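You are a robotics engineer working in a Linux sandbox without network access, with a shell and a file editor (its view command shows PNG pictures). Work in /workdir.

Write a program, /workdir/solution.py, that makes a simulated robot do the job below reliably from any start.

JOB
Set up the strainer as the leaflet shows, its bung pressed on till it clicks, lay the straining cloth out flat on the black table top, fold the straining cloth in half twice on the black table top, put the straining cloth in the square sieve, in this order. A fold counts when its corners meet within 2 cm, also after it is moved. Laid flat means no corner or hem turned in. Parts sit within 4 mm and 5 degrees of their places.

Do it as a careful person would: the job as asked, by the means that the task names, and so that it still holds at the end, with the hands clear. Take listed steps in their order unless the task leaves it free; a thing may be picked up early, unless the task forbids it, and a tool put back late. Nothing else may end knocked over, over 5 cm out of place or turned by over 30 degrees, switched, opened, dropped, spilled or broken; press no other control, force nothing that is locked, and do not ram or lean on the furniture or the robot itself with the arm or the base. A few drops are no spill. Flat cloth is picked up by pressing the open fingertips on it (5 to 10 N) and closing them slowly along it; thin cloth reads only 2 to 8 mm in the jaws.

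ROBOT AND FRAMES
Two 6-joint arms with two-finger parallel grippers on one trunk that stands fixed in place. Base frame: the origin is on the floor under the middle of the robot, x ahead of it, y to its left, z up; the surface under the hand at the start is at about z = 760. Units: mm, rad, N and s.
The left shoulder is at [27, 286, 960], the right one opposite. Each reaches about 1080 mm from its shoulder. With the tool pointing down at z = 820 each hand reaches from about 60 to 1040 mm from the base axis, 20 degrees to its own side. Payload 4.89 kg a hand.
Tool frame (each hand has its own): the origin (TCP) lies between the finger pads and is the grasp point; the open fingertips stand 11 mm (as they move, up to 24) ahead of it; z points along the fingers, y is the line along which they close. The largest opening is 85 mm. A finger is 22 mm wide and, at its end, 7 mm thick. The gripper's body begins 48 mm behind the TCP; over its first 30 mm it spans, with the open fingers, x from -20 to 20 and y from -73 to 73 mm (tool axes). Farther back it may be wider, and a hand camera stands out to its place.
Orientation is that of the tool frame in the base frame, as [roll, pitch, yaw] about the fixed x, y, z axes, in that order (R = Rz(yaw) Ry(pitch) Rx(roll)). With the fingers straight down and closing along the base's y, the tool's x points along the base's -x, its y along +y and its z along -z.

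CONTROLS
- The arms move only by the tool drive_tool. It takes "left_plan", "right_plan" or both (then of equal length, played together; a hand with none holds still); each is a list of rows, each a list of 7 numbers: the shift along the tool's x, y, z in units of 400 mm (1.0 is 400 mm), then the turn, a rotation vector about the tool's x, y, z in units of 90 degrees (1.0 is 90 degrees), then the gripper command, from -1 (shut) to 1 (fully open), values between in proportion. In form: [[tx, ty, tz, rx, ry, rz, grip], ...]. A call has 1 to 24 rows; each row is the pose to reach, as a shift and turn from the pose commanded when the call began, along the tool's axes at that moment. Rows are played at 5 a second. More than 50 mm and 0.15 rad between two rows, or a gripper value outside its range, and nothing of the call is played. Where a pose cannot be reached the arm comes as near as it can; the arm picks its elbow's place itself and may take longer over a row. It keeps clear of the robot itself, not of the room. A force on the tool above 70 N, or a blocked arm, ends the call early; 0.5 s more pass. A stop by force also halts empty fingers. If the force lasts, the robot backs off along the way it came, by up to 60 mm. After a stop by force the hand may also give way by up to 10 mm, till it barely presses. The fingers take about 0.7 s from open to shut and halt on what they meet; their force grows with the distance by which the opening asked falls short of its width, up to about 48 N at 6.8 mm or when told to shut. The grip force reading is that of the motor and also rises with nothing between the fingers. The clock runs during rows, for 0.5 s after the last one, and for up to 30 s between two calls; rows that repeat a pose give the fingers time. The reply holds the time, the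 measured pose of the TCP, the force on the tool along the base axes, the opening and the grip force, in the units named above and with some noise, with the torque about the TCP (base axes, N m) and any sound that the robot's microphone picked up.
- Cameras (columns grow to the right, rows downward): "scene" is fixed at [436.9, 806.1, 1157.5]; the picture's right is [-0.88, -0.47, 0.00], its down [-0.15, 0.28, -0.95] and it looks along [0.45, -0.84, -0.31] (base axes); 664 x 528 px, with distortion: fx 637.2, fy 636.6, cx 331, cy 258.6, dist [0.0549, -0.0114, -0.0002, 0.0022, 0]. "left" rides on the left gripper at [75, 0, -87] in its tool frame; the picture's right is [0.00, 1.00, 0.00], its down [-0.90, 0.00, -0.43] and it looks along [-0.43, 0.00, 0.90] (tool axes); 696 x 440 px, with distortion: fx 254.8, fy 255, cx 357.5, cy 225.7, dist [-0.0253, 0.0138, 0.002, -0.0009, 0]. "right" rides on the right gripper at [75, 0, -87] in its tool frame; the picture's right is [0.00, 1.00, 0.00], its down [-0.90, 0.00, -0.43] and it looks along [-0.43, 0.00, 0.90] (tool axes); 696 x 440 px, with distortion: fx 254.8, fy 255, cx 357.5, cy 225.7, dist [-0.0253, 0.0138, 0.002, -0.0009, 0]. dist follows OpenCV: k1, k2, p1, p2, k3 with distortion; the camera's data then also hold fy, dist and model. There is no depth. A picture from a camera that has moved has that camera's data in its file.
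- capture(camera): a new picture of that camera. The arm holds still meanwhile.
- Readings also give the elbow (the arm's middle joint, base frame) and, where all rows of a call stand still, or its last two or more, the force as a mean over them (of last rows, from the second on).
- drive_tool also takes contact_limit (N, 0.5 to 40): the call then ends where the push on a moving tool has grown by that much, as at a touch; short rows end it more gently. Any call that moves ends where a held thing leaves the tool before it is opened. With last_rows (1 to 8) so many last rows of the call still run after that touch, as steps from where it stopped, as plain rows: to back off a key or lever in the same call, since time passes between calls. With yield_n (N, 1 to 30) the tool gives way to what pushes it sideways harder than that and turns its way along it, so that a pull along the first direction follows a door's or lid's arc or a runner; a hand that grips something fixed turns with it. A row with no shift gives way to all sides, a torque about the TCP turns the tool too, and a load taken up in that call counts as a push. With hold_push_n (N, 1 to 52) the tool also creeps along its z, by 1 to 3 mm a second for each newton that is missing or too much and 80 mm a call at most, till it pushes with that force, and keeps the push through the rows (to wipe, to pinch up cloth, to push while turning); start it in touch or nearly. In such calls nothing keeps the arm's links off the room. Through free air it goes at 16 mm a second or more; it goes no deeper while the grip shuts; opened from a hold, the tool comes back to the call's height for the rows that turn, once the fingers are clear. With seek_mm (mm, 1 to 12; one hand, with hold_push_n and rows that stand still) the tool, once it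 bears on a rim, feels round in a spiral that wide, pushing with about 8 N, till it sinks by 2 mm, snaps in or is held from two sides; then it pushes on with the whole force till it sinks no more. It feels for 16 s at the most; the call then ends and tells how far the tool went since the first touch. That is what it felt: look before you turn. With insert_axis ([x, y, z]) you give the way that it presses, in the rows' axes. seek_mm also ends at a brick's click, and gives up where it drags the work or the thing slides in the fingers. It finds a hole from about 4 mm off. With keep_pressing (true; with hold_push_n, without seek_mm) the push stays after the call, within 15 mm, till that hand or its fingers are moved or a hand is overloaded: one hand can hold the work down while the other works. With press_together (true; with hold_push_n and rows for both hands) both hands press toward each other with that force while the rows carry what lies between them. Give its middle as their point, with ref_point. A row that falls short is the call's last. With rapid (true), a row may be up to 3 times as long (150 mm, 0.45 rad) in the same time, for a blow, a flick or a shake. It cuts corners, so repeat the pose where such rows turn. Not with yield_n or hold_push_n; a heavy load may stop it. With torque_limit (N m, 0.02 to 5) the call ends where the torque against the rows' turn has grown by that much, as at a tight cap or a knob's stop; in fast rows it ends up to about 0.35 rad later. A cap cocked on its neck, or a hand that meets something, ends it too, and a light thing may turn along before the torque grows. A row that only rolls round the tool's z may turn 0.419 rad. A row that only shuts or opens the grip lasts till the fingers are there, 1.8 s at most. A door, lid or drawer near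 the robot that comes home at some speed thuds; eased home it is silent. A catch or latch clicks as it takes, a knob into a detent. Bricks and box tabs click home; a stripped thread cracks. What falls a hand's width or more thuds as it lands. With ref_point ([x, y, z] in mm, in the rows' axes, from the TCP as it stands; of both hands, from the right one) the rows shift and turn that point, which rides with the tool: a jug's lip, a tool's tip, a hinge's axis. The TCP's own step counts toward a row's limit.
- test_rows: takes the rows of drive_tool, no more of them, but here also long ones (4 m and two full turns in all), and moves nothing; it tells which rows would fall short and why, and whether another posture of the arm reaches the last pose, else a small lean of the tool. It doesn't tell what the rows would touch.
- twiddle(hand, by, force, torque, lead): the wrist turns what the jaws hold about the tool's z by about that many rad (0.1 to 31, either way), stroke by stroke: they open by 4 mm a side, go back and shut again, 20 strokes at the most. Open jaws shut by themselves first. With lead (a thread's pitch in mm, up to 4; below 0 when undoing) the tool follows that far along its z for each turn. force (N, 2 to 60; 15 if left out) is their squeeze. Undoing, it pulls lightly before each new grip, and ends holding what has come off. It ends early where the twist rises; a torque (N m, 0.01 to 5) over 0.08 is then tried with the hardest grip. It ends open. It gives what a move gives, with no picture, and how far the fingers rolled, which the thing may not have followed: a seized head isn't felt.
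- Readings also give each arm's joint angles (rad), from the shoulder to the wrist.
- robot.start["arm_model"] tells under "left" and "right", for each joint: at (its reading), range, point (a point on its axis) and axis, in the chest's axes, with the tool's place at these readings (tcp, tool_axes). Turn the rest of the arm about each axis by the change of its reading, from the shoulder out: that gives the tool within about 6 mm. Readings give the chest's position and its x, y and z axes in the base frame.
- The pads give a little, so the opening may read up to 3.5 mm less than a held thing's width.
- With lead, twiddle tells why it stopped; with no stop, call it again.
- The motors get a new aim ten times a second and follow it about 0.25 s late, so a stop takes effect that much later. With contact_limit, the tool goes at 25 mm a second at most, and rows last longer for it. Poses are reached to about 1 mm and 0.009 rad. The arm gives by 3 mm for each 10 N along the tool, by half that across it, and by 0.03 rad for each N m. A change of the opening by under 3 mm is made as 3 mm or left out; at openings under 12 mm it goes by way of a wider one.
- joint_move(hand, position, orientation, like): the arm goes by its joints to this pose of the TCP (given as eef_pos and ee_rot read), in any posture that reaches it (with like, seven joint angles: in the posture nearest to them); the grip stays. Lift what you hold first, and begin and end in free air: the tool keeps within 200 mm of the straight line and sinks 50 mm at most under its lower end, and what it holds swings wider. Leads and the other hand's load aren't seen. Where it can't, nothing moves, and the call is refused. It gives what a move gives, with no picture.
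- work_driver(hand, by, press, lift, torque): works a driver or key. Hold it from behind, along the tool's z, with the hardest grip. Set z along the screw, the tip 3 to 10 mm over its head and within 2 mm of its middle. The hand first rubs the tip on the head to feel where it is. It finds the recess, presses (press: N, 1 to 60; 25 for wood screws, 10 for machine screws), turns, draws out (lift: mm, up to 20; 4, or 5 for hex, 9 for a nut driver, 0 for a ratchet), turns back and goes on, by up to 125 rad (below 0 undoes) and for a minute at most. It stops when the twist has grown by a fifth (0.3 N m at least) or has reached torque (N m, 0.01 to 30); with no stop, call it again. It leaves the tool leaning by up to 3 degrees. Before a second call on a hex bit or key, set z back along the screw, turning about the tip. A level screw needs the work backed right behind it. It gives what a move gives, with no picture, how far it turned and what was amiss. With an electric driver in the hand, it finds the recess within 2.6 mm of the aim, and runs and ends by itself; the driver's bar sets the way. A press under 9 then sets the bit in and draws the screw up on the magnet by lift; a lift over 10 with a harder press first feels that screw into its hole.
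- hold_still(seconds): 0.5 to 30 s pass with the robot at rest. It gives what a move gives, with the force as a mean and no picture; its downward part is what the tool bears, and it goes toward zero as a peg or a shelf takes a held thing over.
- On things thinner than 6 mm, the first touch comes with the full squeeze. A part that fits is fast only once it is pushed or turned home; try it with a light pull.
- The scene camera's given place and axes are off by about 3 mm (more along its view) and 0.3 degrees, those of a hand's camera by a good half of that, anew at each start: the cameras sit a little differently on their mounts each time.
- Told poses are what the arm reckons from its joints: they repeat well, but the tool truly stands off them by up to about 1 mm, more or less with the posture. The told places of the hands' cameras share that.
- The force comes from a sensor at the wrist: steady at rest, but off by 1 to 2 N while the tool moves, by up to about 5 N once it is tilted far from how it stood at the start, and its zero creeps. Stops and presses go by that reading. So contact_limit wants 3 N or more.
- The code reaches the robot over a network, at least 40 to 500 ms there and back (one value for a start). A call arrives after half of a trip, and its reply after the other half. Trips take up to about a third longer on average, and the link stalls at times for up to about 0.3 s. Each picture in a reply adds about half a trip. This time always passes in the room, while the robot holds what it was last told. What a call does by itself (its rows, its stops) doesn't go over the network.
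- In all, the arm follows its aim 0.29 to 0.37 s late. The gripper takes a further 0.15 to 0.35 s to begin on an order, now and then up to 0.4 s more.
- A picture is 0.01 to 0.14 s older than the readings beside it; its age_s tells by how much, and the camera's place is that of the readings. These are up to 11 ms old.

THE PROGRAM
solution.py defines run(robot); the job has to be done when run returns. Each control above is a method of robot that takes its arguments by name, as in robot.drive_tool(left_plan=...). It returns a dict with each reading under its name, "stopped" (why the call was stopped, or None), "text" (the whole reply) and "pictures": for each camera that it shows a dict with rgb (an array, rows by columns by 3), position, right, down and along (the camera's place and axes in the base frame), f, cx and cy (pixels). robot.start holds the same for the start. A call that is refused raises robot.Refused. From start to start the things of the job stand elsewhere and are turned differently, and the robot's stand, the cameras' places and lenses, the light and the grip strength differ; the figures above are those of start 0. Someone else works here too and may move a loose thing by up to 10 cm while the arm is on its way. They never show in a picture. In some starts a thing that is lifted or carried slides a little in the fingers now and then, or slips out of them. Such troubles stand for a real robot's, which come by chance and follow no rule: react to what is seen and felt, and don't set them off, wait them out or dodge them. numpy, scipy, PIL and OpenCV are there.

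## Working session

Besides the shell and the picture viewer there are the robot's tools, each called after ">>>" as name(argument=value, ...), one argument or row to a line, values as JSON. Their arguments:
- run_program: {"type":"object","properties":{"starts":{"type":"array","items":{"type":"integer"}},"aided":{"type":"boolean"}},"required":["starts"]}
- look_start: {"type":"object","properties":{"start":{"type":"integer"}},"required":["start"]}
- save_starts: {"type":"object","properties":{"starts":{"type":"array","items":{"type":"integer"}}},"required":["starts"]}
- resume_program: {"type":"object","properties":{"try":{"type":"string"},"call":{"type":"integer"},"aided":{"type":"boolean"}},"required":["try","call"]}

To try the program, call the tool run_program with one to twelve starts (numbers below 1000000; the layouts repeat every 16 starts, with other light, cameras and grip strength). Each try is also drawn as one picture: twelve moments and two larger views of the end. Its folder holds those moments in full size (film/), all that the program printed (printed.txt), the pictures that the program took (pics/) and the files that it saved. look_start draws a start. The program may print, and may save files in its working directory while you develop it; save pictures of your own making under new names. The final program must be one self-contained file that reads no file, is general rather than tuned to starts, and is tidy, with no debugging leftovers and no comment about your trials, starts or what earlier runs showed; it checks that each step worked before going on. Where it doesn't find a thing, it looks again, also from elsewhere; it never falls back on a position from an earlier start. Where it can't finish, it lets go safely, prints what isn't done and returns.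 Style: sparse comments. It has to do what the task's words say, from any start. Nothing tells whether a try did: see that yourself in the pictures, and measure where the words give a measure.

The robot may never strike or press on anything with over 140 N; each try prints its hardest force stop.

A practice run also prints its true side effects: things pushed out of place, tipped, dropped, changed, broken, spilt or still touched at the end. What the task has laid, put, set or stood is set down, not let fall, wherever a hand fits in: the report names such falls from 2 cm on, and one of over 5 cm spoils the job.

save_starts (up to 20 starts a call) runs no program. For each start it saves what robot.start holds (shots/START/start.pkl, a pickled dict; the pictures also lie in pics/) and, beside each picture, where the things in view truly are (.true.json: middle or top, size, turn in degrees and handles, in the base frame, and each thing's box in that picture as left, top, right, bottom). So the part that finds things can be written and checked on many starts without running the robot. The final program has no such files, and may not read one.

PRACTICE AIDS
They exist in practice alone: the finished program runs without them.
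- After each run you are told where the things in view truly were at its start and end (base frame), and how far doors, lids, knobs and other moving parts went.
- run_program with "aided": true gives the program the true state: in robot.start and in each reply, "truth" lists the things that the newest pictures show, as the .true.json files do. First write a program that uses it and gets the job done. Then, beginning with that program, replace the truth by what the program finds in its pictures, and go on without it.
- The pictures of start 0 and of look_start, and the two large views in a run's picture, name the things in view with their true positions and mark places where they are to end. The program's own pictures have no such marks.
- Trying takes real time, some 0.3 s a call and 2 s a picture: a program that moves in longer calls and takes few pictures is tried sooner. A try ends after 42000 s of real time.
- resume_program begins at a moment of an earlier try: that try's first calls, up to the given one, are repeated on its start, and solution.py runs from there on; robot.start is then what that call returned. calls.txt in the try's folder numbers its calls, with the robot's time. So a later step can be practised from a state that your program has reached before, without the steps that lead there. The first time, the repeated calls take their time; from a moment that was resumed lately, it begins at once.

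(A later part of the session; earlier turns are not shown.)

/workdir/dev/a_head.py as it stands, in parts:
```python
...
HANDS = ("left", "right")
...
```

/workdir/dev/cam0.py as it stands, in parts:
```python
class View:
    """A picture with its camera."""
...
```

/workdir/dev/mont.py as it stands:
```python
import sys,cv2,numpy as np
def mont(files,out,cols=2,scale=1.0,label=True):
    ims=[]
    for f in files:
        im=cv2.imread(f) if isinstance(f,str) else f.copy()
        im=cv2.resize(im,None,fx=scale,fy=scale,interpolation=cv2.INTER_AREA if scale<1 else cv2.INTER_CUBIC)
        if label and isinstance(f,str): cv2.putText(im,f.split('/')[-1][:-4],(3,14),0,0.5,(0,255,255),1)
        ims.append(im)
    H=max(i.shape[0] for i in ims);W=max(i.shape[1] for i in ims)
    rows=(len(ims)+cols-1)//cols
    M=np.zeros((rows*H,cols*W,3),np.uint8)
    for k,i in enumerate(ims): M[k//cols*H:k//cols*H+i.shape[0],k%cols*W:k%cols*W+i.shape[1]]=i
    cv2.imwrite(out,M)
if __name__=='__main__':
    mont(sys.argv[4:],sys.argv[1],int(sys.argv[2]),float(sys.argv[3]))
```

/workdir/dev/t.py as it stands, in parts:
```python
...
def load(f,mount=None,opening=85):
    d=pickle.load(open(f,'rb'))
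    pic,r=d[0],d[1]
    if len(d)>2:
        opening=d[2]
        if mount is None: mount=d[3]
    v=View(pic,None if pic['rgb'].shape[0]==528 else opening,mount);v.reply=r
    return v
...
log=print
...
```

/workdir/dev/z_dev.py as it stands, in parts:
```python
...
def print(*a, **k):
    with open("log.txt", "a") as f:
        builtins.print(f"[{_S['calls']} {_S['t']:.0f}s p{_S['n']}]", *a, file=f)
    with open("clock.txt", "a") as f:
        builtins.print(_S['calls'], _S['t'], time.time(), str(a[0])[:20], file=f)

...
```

```bash
cd /workdir; cat dev/b_view.py dev/d_table.py
```

```text
# ---------------------------------------------------------------- pictures

class View:
    """A picture, its camera, and the pixels that the gripper doesn't hide."""

    def __init__(self, pic, opening=None, mount=None):
        self.rgb = np.ascontiguousarray(pic["rgb"])
        u, _, vt = np.linalg.svd(np.array([pic["right"], pic["down"], pic["along"]], float))
        self.told = np.array(pic["position"], float), u @ vt
        self.K = np.array([[pic["f"], 0, pic["cx"]], [0, pic.get("fy", pic["f"]), pic["cy"]], [0, 0, 1.0]])
        self.dist = np.array(pic.get("dist", np.zeros(5)), float)
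        self.remount(np.zeros(6) if mount is None else mount)
        self.clear = np.full(self.rgb.shape[:2], 255, np.uint8)
        self.clear[:3] = self.clear[-3:] = self.clear[:, :3] = self.clear[:, -3:] = 0
        if opening is not None:
            self.tool = self.told[1].T @ CAMERA_AXES
            self.tcp = self.told[0] - self.tool @ CAMERA_AT
            self.hide_gripper(opening)
        self.colour = self.balanced()
        self.grey = self.colour.mean(2)

    def remount(self, mount):
        """Applies the camera's mounting error: a shift and a turn in its own axes."""
        pos, axes = self.told
        self.pos, self.axes = pos + mount[:3] @ axes, turn(mount[3:]) @ axes

    def hide(self, points, margin=9):
        hull = cv2.convexHull(np.clip(self.project(points), -2000, 2000).astype(np.int32))
        cv2.fillConvexPoly(self.clear, hull, 0)
        cv2.polylines(self.clear, [hull], True, 0, 2 * margin)

    def hide_gripper(self, opening):
        w, tip = opening / 2, tip_length(opening)
        for s in (-1, 1):
            pad = box_corners((-11, 11), (s * w, s * (w + 8)), (tip, tip - 38))
            back = box_corners((-13, 13), (s * (w + 2), s * (w + 18)), (tip - 22, tip - 48))
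            joint = box_corners((-18, 18), (s * (w + 2), s * (w + 34)), (tip - 44, tip - 52))
            root = box_corners((-18, 18), (s * 10, s * 68), (-78,))
            for part in (pad, back, np.vstack([joint, root])):
                self.hide(self.tcp + part @ self.tool.T)
        self.hide(self.tcp + box_corners((-30, 25), (-30, 30), (-66, -90)) @ self.tool.T)
        if opening < 30:
            self.hide(self.tcp + box_corners((-18, 18), (-20, 20), (-26, -60)) @ self.tool.T)

    def balanced(self):
        """The picture with the table's grey made neutral."""
        img = self.rgb.astype(np.float32)
        px = cv2.blur(img, (5, 5))[::4, ::4][self.clear[::4, ::4] > 0] + 1
        ratio = np.log(px / px.mean(1, keepdims=True))
        level = px.mean(1)
        plain = (np.ptp(ratio, axis=1) < 0.45) & (level > 25) & (level < np.percentile(level, 70))
        cast = np.median(ratio[plain], axis=0) if plain.sum() > 50 else np.zeros(3)
        return img * np.exp(-cast).astype(np.float32)

    def project(self, points):
        c = (np.asarray(points, float) - self.pos) @ self.axes.T
        depth = np.maximum(c[..., 2], 1e-3)
        x, y = np.clip(c[..., 0] / depth, -4, 4), np.clip(c[..., 1] / depth, -4, 4)
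        k1, k2, p1, p2, k3 = self.dist
        r2 = np.minimum(x * x + y * y, 3.2)
        gain = 1 + r2 * (k1 + r2 * (k2 + r2 * k3))
        u = x * gain + 2 * p1 * x * y + p2 * (r2 + 2 * x * x)
        v = y * gain + p1 * (r2 + 2 * y * y) + 2 * p2 * x * y
        return np.stack([self.K[0, 0] * u + self.K[0, 2], self.K[1, 1] * v + self.K[1, 2]], -1)

    def rays(self, px):
        px = np.asarray(px, float)
        flat = cv2.undistortPoints(px.reshape(-1, 1, 2), self.K, self.dist).reshape(-1, 2)
        d = np.c_[flat, np.ones(len(flat))] @ self.axes
        return (d / np.linalg.norm(d, axis=1, keepdims=True)).reshape(*px.shape[:-1], 3)

    def on_plane(self, px, z):
        d = self.rays(px)
        return self.pos + d * ((z - self.pos[2]) / np.minimum(d[..., 2:], -1e-3))

    def pick(self, image, px):
        px = np.asarray(px, np.float32)
        flat = px if px.ndim == 3 else px.reshape(1, -1, 2)
        out = cv2.remap(image, flat[..., 0], flat[..., 1], cv2.INTER_LINEAR)
        return out if px.ndim == 3 else out[0]

    def sample(self, image, points):
        return self.pick(image, self.project(points))

    def sees(self, points):
        return self.sample(self.clear, points) > 250

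    def tint(self, channel):
        """How far one colour stands above the other two, as a share of the brightness."""
        img = cv2.GaussianBlur(self.colour, (0, 0), 0.7)
        return (img[..., channel] - np.delete(img, channel, 2).max(2)) / (img.max(2) + 15)


class Grid:
    """A raster over the table: rows run along x, columns along y."""

    def __init__(self, low, high, step):
        self.low, self.step = np.array(low[:2], float), step
        self.shape = tuple(int(n) for n in np.ceil((np.array(high[:2]) - self.low) / step))
        self.xy = self.low + step * np.stack(np.indices(self.shape), -1)

    def plane(self, z):
        return np.dstack([self.xy, np.full(self.shape, z)])

    def cell(self, xy):
        return (np.asarray(xy, float)[..., :2] - self.low) / self.step

    def place(self, cell):
        return self.low + self.step * np.asarray(cell, float)

    def value(self, image, xy, outside=0):
        cells = np.moveaxis(np.atleast_2d(self.cell(xy)), -1, 0)
        return ndimage.map_coordinates(image, cells, order=0, cval=outside)

    def polygon(self, corners):
        mask = np.zeros(self.shape, np.uint8)
        cv2.fillPoly(mask, [np.round(self.cell(corners)[:, ::-1] * 16).astype(np.int32)], 1, shift=4)
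        return mask > 0


def blobs(mask, least):
    """The mask's connected parts of at least so many pixels, the largest first."""
    count, labels, stats, _ = cv2.connectedComponentsWithStats(mask.astype(np.uint8))
    order = sorted(range(1, count), key=lambda i: -stats[i, cv2.CC_STAT_AREA])
    return [labels == i for i in order if stats[i, cv2.CC_STAT_AREA] >= least]


def disc(radius):
    return cv2.getStructuringElement(cv2.MORPH_ELLIPSE, (2 * int(radius) + 1,) * 2)


def morph(mask, how, radius):
    return cv2.morphologyEx(mask.astype(np.uint8), how, disc(radius)) > 0


def find_edges(view, image, points, outward, reach):
    """For outline points: where the image falls off most steeply going outward, within reach pixels."""
    px = view.project(points)
    normal = view.project(points + outward) - px
    along = view.project(points + np.cross(UP, outward)) - px
    along /= np.linalg.norm(along, axis=1, keepdims=True) + 1e-9
    normal -= along * (normal * along).sum(1, keepdims=True)
    normal /= np.linalg.norm(normal, axis=1, keepdims=True) + 1e-9
    steps = np.arange(-reach - 1, reach + 1.01, 0.25)
    line = px[:, None] + steps[:, None] * normal[:, None]
    profile = sum(view.pick(image, line + k * along[:, None]) for k in (-1.5, -0.5, 0.5, 1.5)) / 4
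    fall = -ndimage.gaussian_filter1d(profile, 2.5, axis=1, order=1, mode="nearest") * 4
    best = 4 + np.argmax(fall[:, 4:-4] * (1 - 0.4 * (steps[4:-4] / reach) ** 2), axis=1)
    rows = np.arange(len(px))
    for _ in range(3):
        best = np.clip(best + np.argmax([fall[rows, best + k] for k in (-1, 0, 1)], axis=0) - 1, 1, len(steps) - 2)
    a, b, c = (fall[rows, best + k] for k in (-1, 0, 1))
    offset = steps[best] + 0.25 * np.clip(0.5 * (a - c) / np.minimum(a - 2 * b + c, -1e-9), -1, 1)
    seen = view.pick(view.clear, line).min(1) > 250
    return px + offset[:, None] * normal, normal, np.where(seen, b, np.nan)


def fit_outline(views, images, outline, start, spread, least, reaches, mount=None):
    """Fits outline(pose, view) -> (points, outward) to the pictures; with mount, the camera's place too.

    Returns the pose, the mount, and the share of the visible outline that lies on an edge."""
    n = len(start)
    # The last unknown is the number of pixels by which blur widens the outline.
    prior = np.r_[start, [] if mount is None else np.zeros(6), 0.0]
    spread = np.r_[spread, [] if mount is None else [2.5, 2.5, 4.0, 0.004, 0.004, 0.004], 0.4]
    x, share = np.r_[start, [] if mount is None else mount, 0.0], 0.0

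    def misses(x):
        out = []
        for view, (px, normal, use) in zip(views, found):
            if mount is not None:
                view.remount(x[n:-1])
            out.append(((view.project(outline(x[:n], view)[0][use]) - px[use]) * normal[use]).sum(1))
        return np.concatenate(out) + x[-1]

    def cost(x):
        r = misses(x) / scale
        return np.r_[0.5 * np.sign(r) * np.sqrt(np.log1p(r * r)), (x - prior) / spread]

    for reach in reaches:
        found, visible = [], 0
        for view, image in zip(views, images):
            px, normal, strength = find_edges(view, image, *outline(x[:n], view), reach)
            found.append((px, normal, np.nan_to_num(strength) > least))
            visible += np.isfinite(strength).sum()
        if sum(use.sum() for _, _, use in found) < 15:
            return x[:n], x[n:-1], 0.0
        scale = max(0.3, reach / 6)
        x = least_squares(cost, x, x_scale=spread, max_nfev=25).x
        share = (np.abs(misses(x)) < 1.0).sum() / visible
    _S["grow"] = x[-1]
    return x[:n], x[n:-1], share

# ---------------------------------------------------------------- the table

class Table:
    """What stands where on the table, as a map of heights."""

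    def __init__(self):
        self.grid = Grid((150, -800), (1250, 850), 3.0)
        self.top = np.zeros(self.grid.shape, bool)
        self.edge, self.things = 0.0, {}
        self.leaflet = np.zeros(self.grid.shape)

    def mark(self, name, corners, height):
        self.things[name] = self.grid.polygon(corners), height

    def heights(self, without=(), margin=0.0):
        out = self.leaflet.copy()
        for name, (mask, height) in self.things.items():
            if name not in without:
                out = np.maximum(out, mask * height)
        if margin:
            out = cv2.dilate(out, disc(np.ceil(margin / self.grid.step)))
        return TABLE + out

    def bare(self, without=()):
        return self.top & (self.heights(without) <= TABLE)

    def room(self, without=()):
        """The distance from each cell to the nearest thing or edge."""
        return ndimage.distance_transform_edt(np.pad(self.bare(without), 1))[1:-1, 1:-1] * self.grid.step

    def zone(self, view, without=()):
        """The pixels in which only the table top, the cloth or the things named can show."""
        rows, cols = np.indices(view.grey.shape)
        px = np.dstack([cols, rows])[::2, ::2].astype(float)
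        heights = self.heights(("cloth", *without), 6.0)
        ok = self.grid.value(morph(self.top, cv2.MORPH_ERODE, 1), view.on_plane(px, TABLE))
        for z in TABLE + np.array([0.5, 20, 40, 60, 84]):
            ok &= self.grid.value(heights, view.on_plane(px, z), 0) < z
        return cv2.resize(ok.astype(np.uint8), view.grey.shape[::-1], interpolation=cv2.INTER_NEAREST) > 0

    def find_top(self, views):
        """The top ends toward the robot where the floor begins to show."""
        grid = self.grid
        floor = []
        for v in views:
            c = cv2.GaussianBlur(v.colour, (0, 0), 1.0)
            floor.append(((c[..., 0] - c[..., 2]) / (c.mean(2) + 10) > 0.17) & (v.tint(0) < 0.25))
        shows = np.zeros(grid.shape, bool)
        for v, mask in zip(views, floor):
            shows |= common_mask([v], [mask], grid, TABLE)
        shows = morph(shows, cv2.MORPH_OPEN, 2)
        x, y = grid.xy[:, 0, 0], grid.xy[0, :, 1]
        middle = np.abs(y - 50) < 400
        rows = np.flatnonzero((shows[:, middle].mean(1) > 0.3) & (x < 560))
        if not len(rows):
            return False
        band = np.abs(x - x[rows[-1]]) < 40
        ends = [(y[j], x[np.flatnonzero(shows[:, j] & band)[-1]]) for j in np.flatnonzero(middle)
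                if (shows[:, j] & band).any()]
        ends = np.array(ends)
        line = least_squares(lambda k: k[0] + k[1] * ends[:, 0] - ends[:, 1], [x[rows[-1]], 0], loss="cauchy", f_scale=3).x
        self.top = grid.xy[..., 0] > line[0] + line[1] * grid.xy[..., 1] + 4
        self.top &= grid.xy[..., 0] < line[0] + TABLE_DEPTH
        self.edge = line[0]
        return True

    def trim_top(self):
        """Sideways, only the stretch that things stand on is known to be table."""
        y = self.grid.xy[..., 1]
        taken = y[self.things["board"][0] | self.things["pan"][0]]
        self.top &= (y > taken.min()) & (y < taken.max() + 15)

    def find_board(self, views):
        grid = self.grid
        masks = [np.maximum(v.tint(2), v.tint(1)) > 0.1 for v in views]
        plane = grid.plane(TABLE + BOARD_HEIGHT)
        votes = sum((v.sample(v.tint(2), plane) > 0.12) * v.sees(plane) * 1.0 for v in views)
        blue = (votes > 0) & common_mask(views, [morph(m, cv2.MORPH_CLOSE, 8) for m in masks], grid, plane[0, 0, 2], 1)
        blue = morph(morph(blue & (grid.xy[..., 0] > grid.xy[self.top][:, 0].min()), cv2.MORPH_OPEN, 2), cv2.MORPH_CLOSE, 6)
        found = blobs(blue, 25000 / grid.step ** 2)
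        if not found:
            return False
        self.mark("board", cv2.boxPoints(cv2.minAreaRect(grid.xy[found[0]].astype(np.float32))), RAIL_HEIGHT)
        return True

    def find_leaflet(self, views):
        """The leaflet's foot is the long straight step from the dark table to white paper."""
        grid = self.grid
        plane = grid.plane(TABLE + 2)
        total, count = np.zeros(grid.shape, np.float32), np.zeros(grid.shape, np.float32)
        for v in views:
            level = np.log(v.sample(whiteness(v), plane) + 20)
            seen = morph(v.sees(plane), cv2.MORPH_ERODE, 3)
            total += np.clip(np.roll(level, -2, 0) - np.roll(level, 2, 0), 0, 0.7) * seen
            count += seen
        step = total / np.maximum(count, 1) * (grid.xy[..., 0] < grid.xy[self.top][:, 0].max() - 60)
        step *= grid.xy[..., 0] > 560
        best = (0.3, None, 0.0)
        for yaw in np.radians(np.arange(-20, 21, 1.0)):
            kernel = np.zeros((151, 151), np.float32)
            ends = 75 + np.outer([-1, 1], toward(yaw + np.pi / 2)[:2]) * 210 / grid.step
            cv2.line(kernel, *(tuple(int(round(16 * c)) for c in e[::-1]) for e in ends), 1.0, 1, shift=4)
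            score = cv2.filter2D(step.astype(np.float32), -1, kernel / kernel.sum()) * (np.abs(grid.xy[..., 1] - 70) < 280)
            cell = np.unravel_index(np.argmax(score), grid.shape)
            if score[cell] > best[0]:
                best = score[cell], grid.place(cell), yaw
        if best[1] is None:
            return False
        behind, aside = np.moveaxis((grid.xy - best[1]) @ turn(UP * best[2])[:2, :2], -1, 0)
        self.leaflet = np.clip(behind * 2.0 + 12, 0, 270) * ((behind > -4) & (np.abs(aside) < 222))
        return True

    def cloth_in(self, views):
        """The cloth's footprint on the map, or None."""
        masks = [cloth_mask(v, self.zone(v)) for v in views]
        found = blobs(morph(common_mask(views, masks, self.grid, TABLE + 4, 1), cv2.MORPH_OPEN, 1), 8000 / self.grid.step ** 2)
        return found[0] if found else None
```

```bash
cd /workdir; cat dev/c_parts.py
```

```text
# ---------------------------------------------------------------- the parts in pictures

def square_outline(side, along):
    """Points on the four sides of a square about the origin, and their outward directions."""
    sides = [toward(k * np.pi / 2) for k in range(4)]
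    points = [d * side / 2 + np.outer(along, np.cross(UP, d)) for d in sides]
    return np.vstack(points), np.repeat(sides, len(along), axis=0)


def pan_outline(pose, view=None):
    """pose: x, y, yaw. The bars run along the pan's x."""
    along = np.r_[-104:-80:4, -59:-10:4, 11:60:4, 84:105:4]
    points, outward = square_outline(PAN_SIDE, along)
    R = turn(UP * pose[2])
    return at(pose, TABLE + PAN_HEIGHT) + points @ R.T, outward @ R.T


def sieve_frame(pose):
    return turn([pose[4], pose[5], 0]) @ turn(UP * pose[3])


def sieve_outline(pose, view=None):
    """pose: the middle of the rim, yaw, two tilts."""
    points, outward = square_outline(SIEVE_SIDE, np.arange(-88, 89, 5.5))
    R = sieve_frame(pose)
    points, outward = pose[:3] + points @ R.T, outward @ R.T
    if view is not None:
        points -= np.outer(((view.pos - points) * outward).sum(1) > 0, R[:, 2] * SIEVE_HEIGHT)
    return points, outward


def search_pan(views):
    """The pan's place and its yaw up to a quarter turn: a square of edges at the height of its rim."""
    grid = Grid((200, -500), (1200, 800), 2.0)
    plane = grid.plane(TABLE + PAN_HEIGHT)
    slopes, foreign = [], np.zeros(grid.shape, np.float32)
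    for view in views:
        flat, seen = np.log(view.sample(view.grey, plane) + 20), view.sees(plane)
        seen = morph(seen, cv2.MORPH_ERODE, 2)
        slopes.append([cv2.Sobel(flat, cv2.CV_32F, *d, ksize=3) * seen / 8 for d in ((0, 1), (1, 0))] + [seen])
        coloured = np.maximum(view.tint(1), view.tint(2)) > 0.12
        foreign = np.maximum(foreign, view.sample(coloured.astype(np.float32), plane) * seen)
    weight = np.maximum(sum(s[2].astype(np.float32) for s in slopes), 1.5)
    plain = cv2.blur(foreign, (90, 90)) < 0.04
    half, size = PAN_SIDE / 2 / grid.step, 171
    best = (0.0, None)
    for yaw in np.radians(np.arange(0, 90, 2.0)):
        sides = []
        for k in range(4):
            d = toward(yaw + k * np.pi / 2)[:2]
            fall = sum(np.clip(-(gx * d[0] + gy * d[1]), 0, 0.08) for gx, gy, _ in slopes) / weight
            ends = size // 2 + half * (d + np.outer([-0.95, 0.95], [-d[1], d[0]]))
            kernel = np.zeros((size, size), np.float32)
            cv2.line(kernel, *(tuple(int(round(16 * c)) for c in e[::-1]) for e in ends), 1.0, 1, shift=4)
            sides.append(cv2.filter2D(cv2.dilate(fall.astype(np.float32), disc(1)), -1, kernel / kernel.sum()))
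        score = (np.mean(sides, 0) + np.min(sides, 0)) * plain
        cell = np.unravel_index(np.argmax(score), grid.shape)
        if score[cell] > best[0]:
            best = score[cell], np.r_[grid.place(cell), yaw]
    return best[1] if best[0] > 0.06 else None


def notch_evidence(views, pose):
    """How much more the rim is broken at the notches' places on the pan's x walls than on its y walls."""
    score = np.zeros(2)
    offsets = np.arange(-14, 14.1, 1.0)
    for view in views:
        for k in range(4):
            d = toward(pose[2] + k * np.pi / 2)
            for notch in NOTCHES:
                rim = at(pose, TABLE + PAN_HEIGHT) + d * (PAN_SIDE / 2 - 1.5)
                rim = rim + np.outer(notch + offsets, np.cross(UP, d))
                if view.sees(rim).all():
                    level = np.log(view.sample(view.grey, rim) + 10)
                    gap = level[np.abs(offsets) < 5].mean()
                    score[k % 2] += np.clip(min(level[:5].mean(), level[-5:].mean()) - gap, -0.3, 0.3)
    return score[0] - score[1]


def bar_frame(pose):
    return turn(UP * pose[3]) @ turn([0, pose[4], 0])


def bar_outline(pose, view):
    """pose: the middle, yaw, pitch."""
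    half = BAR_LENGTH / 2
    points, outward = [], []
    for s in (-1, 1):
        edge = [([x, s * BAR_WIDTH / 2], [0, s]) for x in np.arange(-102, 103, 4.0)]
        edge += [([s * half, y], [s, 0]) for y in np.arange(-7, 7.1, 1.4)]
        edge += [([e * (half - x), s * HEAD_WIDTH / 2], [0, s]) for x in (3, 4, 5) for e in (-1, 1)]
        points += [[*p, BAR_HEIGHT / 2] for p, _ in edge]
        outward += [[*d, 0] for _, d in edge]
    R = bar_frame(pose)
    points, outward = pose[:3] + np.array(points) @ R.T, np.array(outward) @ R.T
    points -= np.outer(((view.pos - points) * outward).sum(1) > 0, R[:, 2] * BAR_HEIGHT)
    return points, outward


def whiteness(view):
    return view.colour.min(2)


def greenness(view):
    return view.colour @ np.float32([-0.5, 1, -0.5])


def bar_clarity(view, pose):
    """How white a streak is, and how far it stands out from what lies beside it and beyond its ends."""
    level, frame = np.log(whiteness(view) + 20), bar_frame(pose)

    def lightest(xs, ys):
        points = pose[:3] + box_corners(xs, ys, (0,)) @ frame.T
        return np.where(view.sees(points), view.sample(level, points), 0).reshape(len(xs), -1).max(1)

    xs = np.arange(-110, 111, 10.0)
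    shaft, beside = lightest(xs, (-3, 0, 3)), lightest(xs, (-17, 17))
    if (shaft > 0).sum() < 10:
        return 0.0
    own = np.median(shaft[shaft > 0])
    stands_out = min(np.percentile((shaft - beside)[shaft > 0], 25), own - lightest((-142, 142), (-3, 0, 3)).max())
    return stands_out + min(own - np.percentile(level[view.clear > 0], 99), 0)


def search_bars(view, z, low=(200, -750), high=(1150, 750)):
    """Places and yaws of bar-sized white streaks."""
    grid = Grid(low, high, 2.0)
    plane = grid.plane(z)
    seen = view.sees(plane)
    level = cv2.GaussianBlur(np.log(view.sample(whiteness(view), plane) + 20), (0, 0), 1.0)

    def shifted(image, d):
        M = np.float32([[1, 0, -d[1] / grid.step], [0, 1, -d[0] / grid.step]])
        return cv2.warpAffine(image, M, image.shape[::-1], borderMode=cv2.BORDER_REPLICATE)

    seen = seen & (view.sample(np.maximum(view.tint(1), view.tint(2)), plane) < 0.07)
    best, yaws = np.zeros(grid.shape, np.float32), np.zeros(grid.shape)
    for yaw in np.radians(np.arange(0, 180, 2.0)):
        d, n = toward(yaw)[:2], toward(yaw + np.pi / 2)[:2]
        ridge = np.clip(level - np.maximum(shifted(level, n * 15), shifted(level, -n * 15)), 0, 0.4) * seen
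        kernel = np.zeros((121, 121), np.float32)
        ends = 60 + np.outer([-1, 1], d) * (BAR_LENGTH / 2 - 2) / grid.step
        cv2.line(kernel, *(tuple(int(round(16 * c)) for c in e[::-1]) for e in ends), 1.0, 1, shift=4)
        score = cv2.filter2D(ridge.astype(np.float32), -1, kernel / kernel.sum())
        beyond = np.maximum(*(shifted(ridge.astype(np.float32), s * d * (BAR_LENGTH / 2 + 22)) for s in (-1, 1)))
        score -= 0.8 * beyond
        yaws[score > best] = yaw
        best = np.maximum(best, score)
    found = []
    while best.max() > 0.2 and len(found) < 8:
        cell = np.unravel_index(np.argmax(best), grid.shape)
        found.append(np.r_[grid.place(cell), z, yaws[cell], 0.0])
        best[grid.polygon(square(found[-1], yaws[cell], 2 * BAR_LENGTH, 36))] = 0
    return [bar for bar in found if bar_clarity(view, bar) > -0.05]


def streak_ends(view, pose):
    """The rays to the two ends of the white streak through pose."""
    level, frame, xs = np.log(whiteness(view) + 20), bar_frame(pose), np.arange(0, 230, 1.5)
    lines = [pose[:3] + box_corners(s * xs, (-4, 0, 4), (0,)) @ frame.T for s in (-1, 1)]
    levels = [view.sample(level, line).reshape(-1, 3).max(1) for line in lines]
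    own = np.median([along[xs < 70] for along in levels])
    ends = [line[1 + 3 * np.argmax(np.cumsum(np.clip(along - own + 0.17, -0.17, 0.1)))] for line, along in zip(lines, levels)]
    return view.rays(view.project(ends))


def bar_from_ends(views, poses):
    """Where a bar is, at whatever height and slope, from its streaks in several pictures."""
    rays = [streak_ends(v, np.r_[p[:3], poses[0][3] + wrap(p[3] - poses[0][3], np.pi), 0]) for v, p in zip(views, poses)]
    ends = []
    for k in range(2):
        across = [np.eye(3) - np.outer(r[k], r[k]) for r in rays]
        ends.append(np.linalg.lstsq(sum(across), sum(A @ v.pos for A, v in zip(across, views)), rcond=None)[0])
    axis = unit(ends[1] - ends[0])
    return np.r_[np.mean(ends, 0) - UP * BAR_HEIGHT / 2, bearing(axis), -np.arcsin(axis[2])]


def common_mask(views, masks, grid, z, least=2):
    """Where on the plane z every picture that sees the place shows the mask."""
    plane = grid.plane(z)
    seen = np.array([v.sees(plane) for v in views])
    hit = np.array([v.sample(m.astype(np.uint8) * 255, plane) > 127 for v, m in zip(views, masks)])
    return (hit | ~seen).all(0) & (seen.sum(0) >= min(least, len(views)))


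def search_bung(views, grid):
    masks = [morph(v.tint(0) > 0.33, cv2.MORPH_DILATE, 2) for v in views]
    for least in (2, 1):
        for z in (TABLE + 14, TABLE + 40, TABLE + 70):
            found = blobs(common_mask(views, masks, grid, z, least), 330 / grid.step ** 2)
            found = [b for b in found if b.sum() < 3000 / grid.step ** 2]
            if found:
                return at(grid.xy[found[0]].mean(0), z)
    return None


def red_blob(view, near):
    """The whole outline, in pixels, of the bung-sized red thing nearest to a place."""
    size = view.K[0, 0] * BUNG_SIZE / ((near - view.pos) @ view.axes[2])
    best = None
    for blob in blobs(view.tint(0) > 0.3, 0.4 * size ** 2):
        px = np.argwhere(blob)[:, ::-1]
        off = norm(px.mean(0) - view.project(near)) / size
        if off < 5.5 and view.clear[blob].min() > 0 and (best is None or off < best[0]):
            best = off, cv2.convexHull(px.astype(np.float32))[:, 0]
    return None if best is None else best[1]


def fit_bung(views, near):
    """The bung's middle and axis from its outlines; the axis points to its closed end."""
    outlines = [red_blob(v, near) for v in views]
    if any(o is None for o in outlines):
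        return None
    angles = np.linspace(0, 2 * np.pi, 36, endpoint=False)
    fan = np.c_[np.cos(angles), np.sin(angles)]

    def misses(centre, axis, grow):
        a = unit(np.cross(axis, [0.3, 0.5, 0.81]))
        ring = fan @ [a, np.cross(axis, a)] * BUNG_SIZE / 2
        ends = [ring + axis * h for h in (-BUNG_SIZE / 2, BUNG_SIZE / 2 - 2)] + [0.85 * ring + axis * BUNG_SIZE / 2]
        hull = centre + np.vstack(ends)
        return np.concatenate([(v.project(hull) @ fan.T).max(0) + grow - (o @ fan.T).max(0)
                               for v, o in zip(views, outlines)])

    guess = views[-1].on_plane(outlines[-1].mean(0), near[2])
    fits = [least_squares(lambda x: np.r_[misses(x[:3], UP, x[3]), x[3]], np.r_[guess, 0], loss="soft_l1")]
    for yaw in np.arange(4) * np.pi / 4:
        fits.append(least_squares(lambda x: np.r_[misses(x[:3], toward(x[4]), x[3]), x[3]],
                                  np.r_[guess, 0, yaw], loss="soft_l1"))
    x = min(fits, key=lambda f: f.cost * (1 if len(f.x) == 4 else 1.5)).x
    return x[:3], UP.copy() if len(x) == 4 else toward(x[4])


def shows_hole(view, centre, axis):
    """Whether the bung's end along axis is its open one."""
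    a = unit(np.cross(axis, [0.3, 0.5, 0.81]))
    angles = np.linspace(0, 2 * np.pi, 16, endpoint=False)
    ring = np.c_[np.cos(angles), np.sin(angles)] @ [a, np.cross(axis, a)]
    face = centre + axis * BUNG_SIZE / 2
    inner, outer = (np.mean(view.sample(view.colour[..., 0].copy(), face + ring * r)) for r in (3.0, 8.5))
    return inner < 0.8 * outer


def search_sieve(views, grid):
    masks = [morph(v.tint(1) > 0.09, cv2.MORPH_CLOSE, 4) for v in views]
    for z in (TABLE + 30, TABLE + 70):
        for blob in blobs(common_mask(views, masks, grid, z, 1), 22000 / grid.step ** 2):
            (x, y), size, angle = cv2.minAreaRect(grid.xy[blob].astype(np.float32))
            if 150 < min(size) and max(size) < 290:
                return np.array([x, y, z + 12, np.radians(angle), 0, 0])
    return None


def cloth_mask(view, zone):
    """The pixels of light, sharply outlined stuff within zone; gleams on the table have soft outlines."""
    zone = zone & (view.clear > 0)
    level = np.log(cv2.GaussianBlur(view.grey, (0, 0), 0.8) + 10)
    smooth = cv2.GaussianBlur(view.colour, (0, 0), 2.0)
    warmth = (smooth[..., :2].mean(2) - smooth[..., 2]) / (smooth.mean(2) + 10)
    coloured = np.max([view.tint(0) - 0.12, view.tint(1), view.tint(2)], axis=0) > 0.1
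    zone &= ~morph(coloured, cv2.MORPH_DILATE, 2)
    if zone.sum() < 500:
        return np.zeros_like(zone)
    dark = zone & (level <= np.percentile(level[zone], 30))
    score = level - np.median(level[dark]) + 7 * np.clip(warmth - np.median(warmth[dark]), -0.1, 0.1)
    score = ndimage.median_filter(score, 3)
    slope = np.hypot(cv2.Sobel(level, cv2.CV_32F, 1, 0), cv2.Sobel(level, cv2.CV_32F, 0, 1)) / 8
    top = np.percentile(score[zone], 99)
    seeds = np.zeros(zone.shape, np.int32)
    seeds[~zone | morph(score < 0.3 * top, cv2.MORPH_ERODE, 1)] = 1
    seeds[morph(zone & (score > 0.68 * top), cv2.MORPH_ERODE, 1)] = 2
    relief = np.clip(level * 80 - 250, 0, 255).astype(np.uint8)
    mask = cv2.watershed(cv2.merge([relief] * 3), seeds) != 1
    mask &= zone
    keep = np.zeros_like(mask)
    sharp = cv2.dilate(slope, disc(2))
    for blob in blobs(ndimage.binary_fill_holes(mask), 150):
        rim = blob & ~morph(blob, cv2.MORPH_ERODE, 1) & morph(zone, cv2.MORPH_ERODE, 3)
        if rim.sum() > 20 and np.median(sharp[rim]) > 0.08:
            keep |= blob
    return keep
```

>>> save_starts(
  starts=[39,40,48,58,66,111,32,34,37,44,46,47,49,50,53,55,56,63,68,70],
)

```text
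shots/39: start.pkl, pics/000_scene.true.json, pics/000_right.true.json, pics/000_left.true.json
shots/40: start.pkl, pics/000_scene.true.json, pics/000_right.true.json, pics/000_left.true.json
shots/48: start.pkl, pics/000_scene.true.json, pics/000_right.true.json, pics/000_left.true.json
shots/58: start.pkl, pics/000_scene.true.json, pics/000_right.true.json, pics/000_left.true.json
shots/66: start.pkl, pics/000_scene.true.json, pics/000_right.true.json, pics/000_left.true.json
shots/111: start.pkl, pics/000_scene.true.json, pics/000_right.true.json, pics/000_left.true.json
shots/32: start.pkl, pics/000_scene.true.json, pics/000_right.true.json, pics/000_left.true.json
shots/34: start.pkl, pics/000_scene.true.json, pics/000_right.true.json, pics/000_left.true.json
shots/37: start.pkl, pics/000_scene.true.json, pics/000_right.true.json, pics/000_left.true.json
shots/44: start.pkl, pics/000_scene.true.json, pics/000_right.true.json, pics/000_left.true.json
shots/46: start.pkl, pics/000_scene.true.json, pics/000_right.true.json, pics/000_left.true.json
shots/47: start.pkl, pics/000_scene.true.json, pics/000_right.true.json, pics/000_left.true.json
shots/49: start.pkl, pics/000_scene.true.json, pics/000_right.true.json, pics/000_left.true.json
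shots/50: start.pkl, pics/000_scene.true.json, pics/000_right.true.json, pics/000_left.true.json
shots/53: start.pkl, pics/000_scene.true.json, pics/000_right.true.json, pics/000_left.true.json
shots/55: start.pkl, pics/000_scene.true.json, pics/000_right.true.json, pics/000_left.true.json
shots/56: start.pkl, pics/000_scene.true.json, pics/000_right.true.json, pics/000_left.true.json
shots/63: start.pkl, pics/000_scene.true.json, pics/000_right.true.json, pics/000_left.true.json
shots/68: start.pkl, pics/000_scene.true.json, pics/000_right.true.json, pics/000_left.true.json
shots/70: start.pkl, pics/000_scene.true.json, pics/000_right.true.json, pics/000_left.true.json
```

```bash
cd /workdir; ls shots/40 shots/40/pics; grep -v truth runs/115_start40/log.txt | cut -c1-200 | head -24; grep -n "search_bars\|bar_clarity" dev/f_strainer.py
```

```text
shots/40:
pics
start.pkl

shots/40/pics:
000_left.json
000_left.png
000_left.true.json
000_right.json
000_right.png
000_right.true.json
000_scene.json
000_scene.png
000_scene.true.json
[15 26s p8] pan [562.07 418.3    0.07] [-0.92  0.91  1.1   0.    0.    0.  ] 0.9895833333333334 7.000376582145691
[19 31s p10] bung [433.81 184.12 772.  ] [0. 0. 1.] [-128.25 -234.18   12.  ]
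[25 42s p11] recheck [-0.03 -0.02  0.  ] 1.0
[30 49s p11] touch [ 0.13  0.09 -2.8 ] [ 0.1  0.1 -2.7]
[31 55s p11]    >> the left tool went since the first touch: [-2.8, 1.2, -1.3] | stopped in row 4 (left hand): it sank and bears again, or is held from two sides; the commanded pose is now the measure
[32 57s p11]    >> heard: snap
[32 57s p11] pushed [-2.37  0.99 -8.1 ] [-8.1 -1.  31.1]
[38 65s p13] bung [560.7  418.76 776.82] [0. 0. 1.] [-1.34  0.47 16.82]
[38 65s p13] recheck [-1.01  0.64 -0.  ] 1.0
[44 74s p16] recheck [-0.86  0.44  0.  ] 1.0
[44 74s p16] seated? 0 [ 4.34  1.91  0.47 -0.01 -0.02] 0.1927710843373494
[44 74s p16] seated? 1 [  1.92  -0.79 -11.53  -0.     0.04] 0.12681159420289856
[44 74s p16] seated? 2 [-0.05  0.88  7.83 -0.01  0.05] 0.12318840579710146
[52 98s p21] the bars: the bar isn't where it was
[63 114s p25] recheck [ 0.06 -0.38 -0.  ] 1.0
[63 114s p25] seated? 0 [-3.   -0.5  -2.65 -0.01  0.02] 0.18072289156626506
[63 114s p25] seated? 1 [  0.08   0.3  -12.14  -0.     0.  ] 0.11231884057971014
[63 114s p25] seated? 2 [-1.95  2.4   3.39  0.01  0.1 ] 0.15942028985507245
[73 143s p31] bar [944.23 309.47 792.66   3.16  -0.01] 0.2958579881656805
[73 143s p31] the bars: the bar can't be made out
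[84 159s p35] recheck [-0.06  0.3   0.  ] 1.0
[84 159s p35] seated? 0 [-1.41 -3.62 -6.81  0.01  0.  ] 0.212
[84 159s p35] seated? 1 [  1.3   -1.78 -11.69   0.     0.03] 0.11956521739130435
[84 159s p35] seated? 2 [-1.77  1.4   4.69 -0.01  0.1 ] 0.13186813186813187
378:        return [b for b in search_bars(view, z, *window)
392:            bars = [b for b in self.loose_bars(view, z, place) if not self.missed(b) and bar_clarity(view, b) > 0.25]
398:        bars = [(bar_clarity(v, b) - self.missed(b), b) for v in self.look_round()
435:        if share < 0.45 or share < 0.8 and bar_clarity(views[0], pose) < 0.15:
```

```bash
cd /workdir; sed -n 366,470p dev/f_strainer.py; grep -v truth runs/115_start40/log.txt | grep -v -E "seated|recheck" | cut -c1-150 | sed -n 9,30p; dev/py <<'E'
ims=[]
for s in (39,40,48,58,66,111):
    for h in HANDS: ims.append(cv2.imread(f'/workdir/shots/{s}/pics/000_{h}.png'))
mont(ims,'/workdir/tmp/a.png',4,.55)
E
```

```text
        self.sighting = self.pan_point(z=BUNG_SEAT)
        return False

    # ------------------------------------------------------------ bars

    def seat(self, notch):
        return self.pan_point(0, NOTCHES[notch], NOTCH_FLOOR + BAR_HEIGHT / 2)

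    def loose_bars(self, view, z, near=None):
        """The bars in a picture that aren't in their notches."""
        table = self.table
        window = () if near is None else (near[:2] - 280, near[:2] + 280)
        return [b for b in search_bars(view, z, *window)
                if table.grid.value(table.top & (table.leaflet == 0), b)[0]
                and all(norm(view.on_plane(view.project(b[:3]), self.seat(n)[2]) - self.seat(n)) > 25 for n in self.filled)]

    def find_bar(self):
        """A loose bar: where one was last lost, else on the rails, else anywhere."""
        arms, table = self.arms, self.table
        board = table.grid.xy[table.things["board"][0]]
        places = [(board[board[:, 0] < board[:, 0].min() + 200].mean(0), "right", BAR_ON_RAILS)]
        if self.lead is not None:
            places.insert(0, (self.lead, self.nearer_hand(at(self.lead, TABLE)), TABLE + 12))
        self.lead = None
        for place, hand, z in places:
            view = arms.inspect(hand, at(place, z), bearing(at(place, z) - arms.base[hand]) * (z < BAR_ON_RAILS), 340, 70)
            bars = [b for b in self.loose_bars(view, z, place) if not self.missed(b) and bar_clarity(view, b) > 0.25]
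            if bars:
                return min(bars, key=lambda b: b[0] if z == BAR_ON_RAILS else norm(b[:2] - place[:2]))
        self.filled = self.seated_bars()
        if len(self.filled) == 3:
            return None
        bars = [(bar_clarity(v, b) - self.missed(b), b) for v in self.look_round()
                for z in (TABLE + 12, TABLE + 50) for b in self.loose_bars(v, z)]
        return max(bars, key=lambda b: b[0])[1] if bars else None

    def missed(self, bar):
        return sum(norm(bar[:2] - miss[:2]) < 25 for miss in self.misses)

    def measure_bar(self, hand, near):
        """A bar's pose, seen from its side and from above, and whether it lies flat. Other bars go on the map."""
        arms = self.arms
        radial = bearing(near[:3] - arms.base[hand])
        across = radial + wrap(near[3] + np.pi / 2 - radial, np.pi)
        levels = (near[2], TABLE + 8, TABLE + 38, TABLE + 66)
        views = [arms.inspect(hand, near[:3], across, 215, 100)]
        found = next((bars for bars in (self.loose_bars(views[0], z, near) for z in levels) if bars), None)
        if found is None:
            self.misses.append(near)
            raise Mishap("the bar isn't where it was")
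        first, *others = sorted(found, key=lambda b: norm(b[:2] - near[:2]))
        across = radial + wrap(first[3] + np.pi / 2 - radial, np.pi)
        views.append(arms.inspect(hand, first[:3], across, 190, 0))

        def starts():
            yield first
            for z in levels:
                for second in self.loose_bars(views[1], z, first):
                    if abs(wrap(second[3] - first[3], np.pi)) < 0.4 and norm(second[:2] - first[:2]) < 70:
                        yield from (bar_from_ends(views, [first, second]) + [0, 0, 0, 0, k] for k in (0, 0.12, -0.12))

        pose, share = first, 0.0
        for start in starts():
            fit = fit_outline(views, [whiteness(v) for v in views], bar_outline, start, [20, 20, 15, 0.2, 0.2], 3, (12, 6, 3, 2))
            if fit[2] > share and TABLE < fit[0][2] < TABLE + 100:
                pose, _, share = fit
            if share > 0.88:
                break
        log("bar", pose, share)
        if share < 0.45 or share < 0.8 and bar_clarity(views[0], pose) < 0.15:
            self.misses.append(near)
            raise Mishap("the bar can't be made out")
        if hand == "right" and share > 0.9 and not arms.mount[hand].any() and abs(pose[2] - BAR_ON_RAILS) < 8:
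            pose = self.calibrate_on_bar(views, pose, across)
        self.note_bars(others, pose)
        return pose, share > 0.88 and abs(pose[4]) < 0.05

    def note_bars(self, seen, replaced=None):
        """Puts loose bars on the map, in place of those that were noted near a pose."""
        self.strays = [b for b in self.strays if replaced is None or norm(b[:2] - replaced[:2]) > 130] + list(seen)
        taken = [self.table.grid.polygon(square(b, b[3], BAR_LENGTH, BAR_WIDTH)) for b in self.strays]
        height = max([b[2] - TABLE + BAR_HEIGHT / 2 for b in self.strays], default=0.0)
        self.table.things["bars"] = np.any(taken + [np.zeros_like(self.table.top)], axis=0), height

    def calibrate_on_bar(self, views, pose, across):
        """A bar on its rails lies at a known height, which tells how the right camera sits on its hand."""
        radial = bearing(pose[:3] - self.arms.base["right"])
        views = views + [self.arms.inspect("right", pose[:3], across + 1.5 * np.sign(radial - across + 1e-6), 240, 60)]
        start = np.r_[pose[:2], BAR_ON_RAILS, pose[3], 0]
        fitted, mount, share = fit_outline(views, [whiteness(v) for v in views], bar_outline, start,
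                                           [20, 20, 0.3, 0.2, 0.002], 3, (9, 4, 2.5, 2), np.zeros(6))
        log("calibrated", fitted, mount * [1, 1, 1, 1000, 1000, 1000], share)
        if share < 0.85:
            return pose
        self.arms.mount["right"] = mount
        return fitted

    def bar_grips(self, pose):
        """Tool poses on a bar: best a little off its middle, so that the camera sees the nearer head."""
        for flip in (0, np.pi):
            frame = bar_frame(pose) @ turn(UP * flip)
            for lean, roll in ((0, 0), (0.15, 0), (0, 0.35), (0, -0.35)):
                R = frame @ down(0, lean, roll)
                z = tip_length(BAR_WIDTH) * np.cos(lean) + 11 * np.sin(lean) - BAR_HEIGHT / 2 + 1.2 + 14 * abs(roll)
                for x in (30, 55, 85):
[73 143s p31] bar [944.23 309.47 792.66   3.16  -0.01] 0.2958579881656805
[73 143s p31] the bars: the bar can't be made out
[95 192s p41] bar [837.64  -3.67 769.96   1.59   0.  ] 0.5579710144927537
[95 192s p41] the bars: the bar can't be made out
[115 239s p50] the bars: the bar isn't where it was
[136 286s p60] bar [942.21 309.   793.05   3.17   0.02] 0.3254437869822485
[136 286s p60] the bars: the bar can't be made out
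[158 336s p70] bar [837.59  -3.74 770.31   1.59  -0.  ] 0.5217391304347826
[158 336s p70] the bars: the bar can't be made out
[178 382s p79] the bars: the bar isn't where it was
[197 423s p88] the bars: the bar isn't where it was
[216 464s p97] the bars: the bar isn't where it was
[237 510s p107] bar [910. 320. 798.   0.   0.] 0.0
[237 510s p107] the bars: the bar can't be made out
[259 558s p117] bar [837.06  79.49 769.05   1.6   -0.02] 0.4891304347826087
[259 558s p117] the bars: the bar can't be made out
[279 604s p126] the bars: the bar isn't where it was
[298 645s p135] the bars: the bar isn't where it was
[298 645s p135] Traceback (most recent call last):
  File "solution.py", line 1144, in persist
    if step():
       ~~~~^^
```

View /workdir/tmp/a.png

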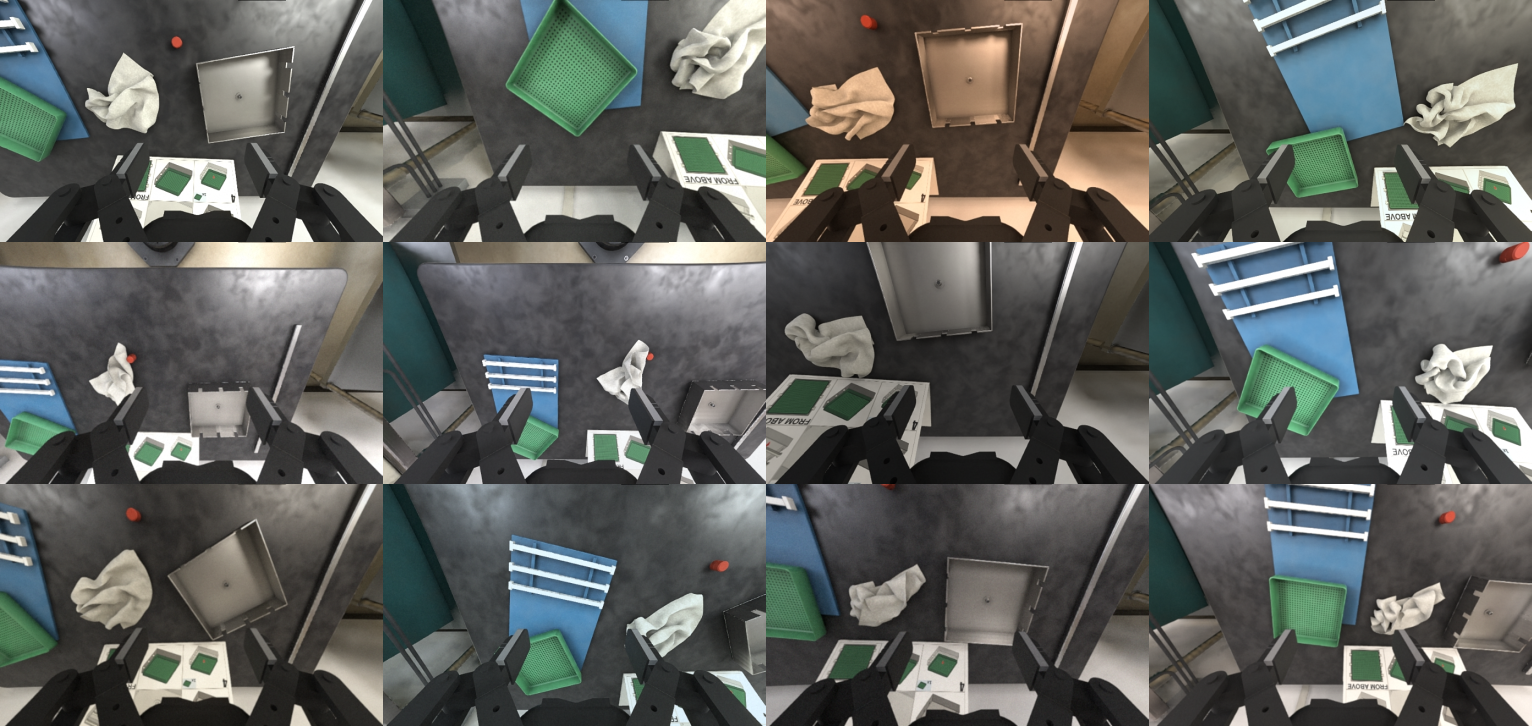

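```bash
cd /workdir; cat >> dev/t.py <<'E'
def shot(s,h):
    st=pickle.load(open(f'/workdir/shots/{s}/start.pkl','rb'))
    v=View(st['pictures'][h],st[h+'_gripper_width']);t=json.load(open(f'/workdir/shots/{s}/pics/000_{h}.true.json'));v.truth=t if isinstance(t,list) else t.get('things',t);return v
SHOTS=lambda:sorted(int(d.split('/')[-1]) for d in glob.glob('/workdir/shots/*'))
E
dev/py <<'E'
rows=[]
for s in SHOTS():
    for h in HANDS:
        v=shot(s,h);img=v.rgb.astype(np.float32)
        old=-np.log(v.colour.sum((0,1))/img.sum((0,1)))
        g=img[-45:-5,250:450].reshape(-1,3).mean(0)+1;gc=np.log(g/g.mean())
        px=cv2.blur(img,(5,5))[::4,::4][v.clear[::4,::4]>0]+1;ratio=np.log(px/px.mean(1,keepdims=True));level=px.mean(1)
        ok=(level>25)&(level<np.percentile(level,70));c=gc
        for w in (0.3,0.2,0.15): c=np.median(ratio[ok&(np.ptp(ratio-c,axis=1)<w)],axis=0)
        rows.append((s,h[0],round(float(g.mean())),round(float(np.ptp(c)),2),round(float(np.ptp(c-gc)),2),round(float(np.ptp(c-old)),2)))
print([r for r in rows if r[3]>0.25 or r[4]>0.08 or r[5]>0.03]);print(len(rows),np.percentile([r[3] for r in rows],[50,80,90,95]),np.percentile([r[4] for r in rows],[50,90,100]))
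E
```

```text
[(40, 'l', 66, 0.47, 0.02, 0.06)]
72 [0.09 0.15 0.18 0.21] [0.02 0.05 0.08]
```

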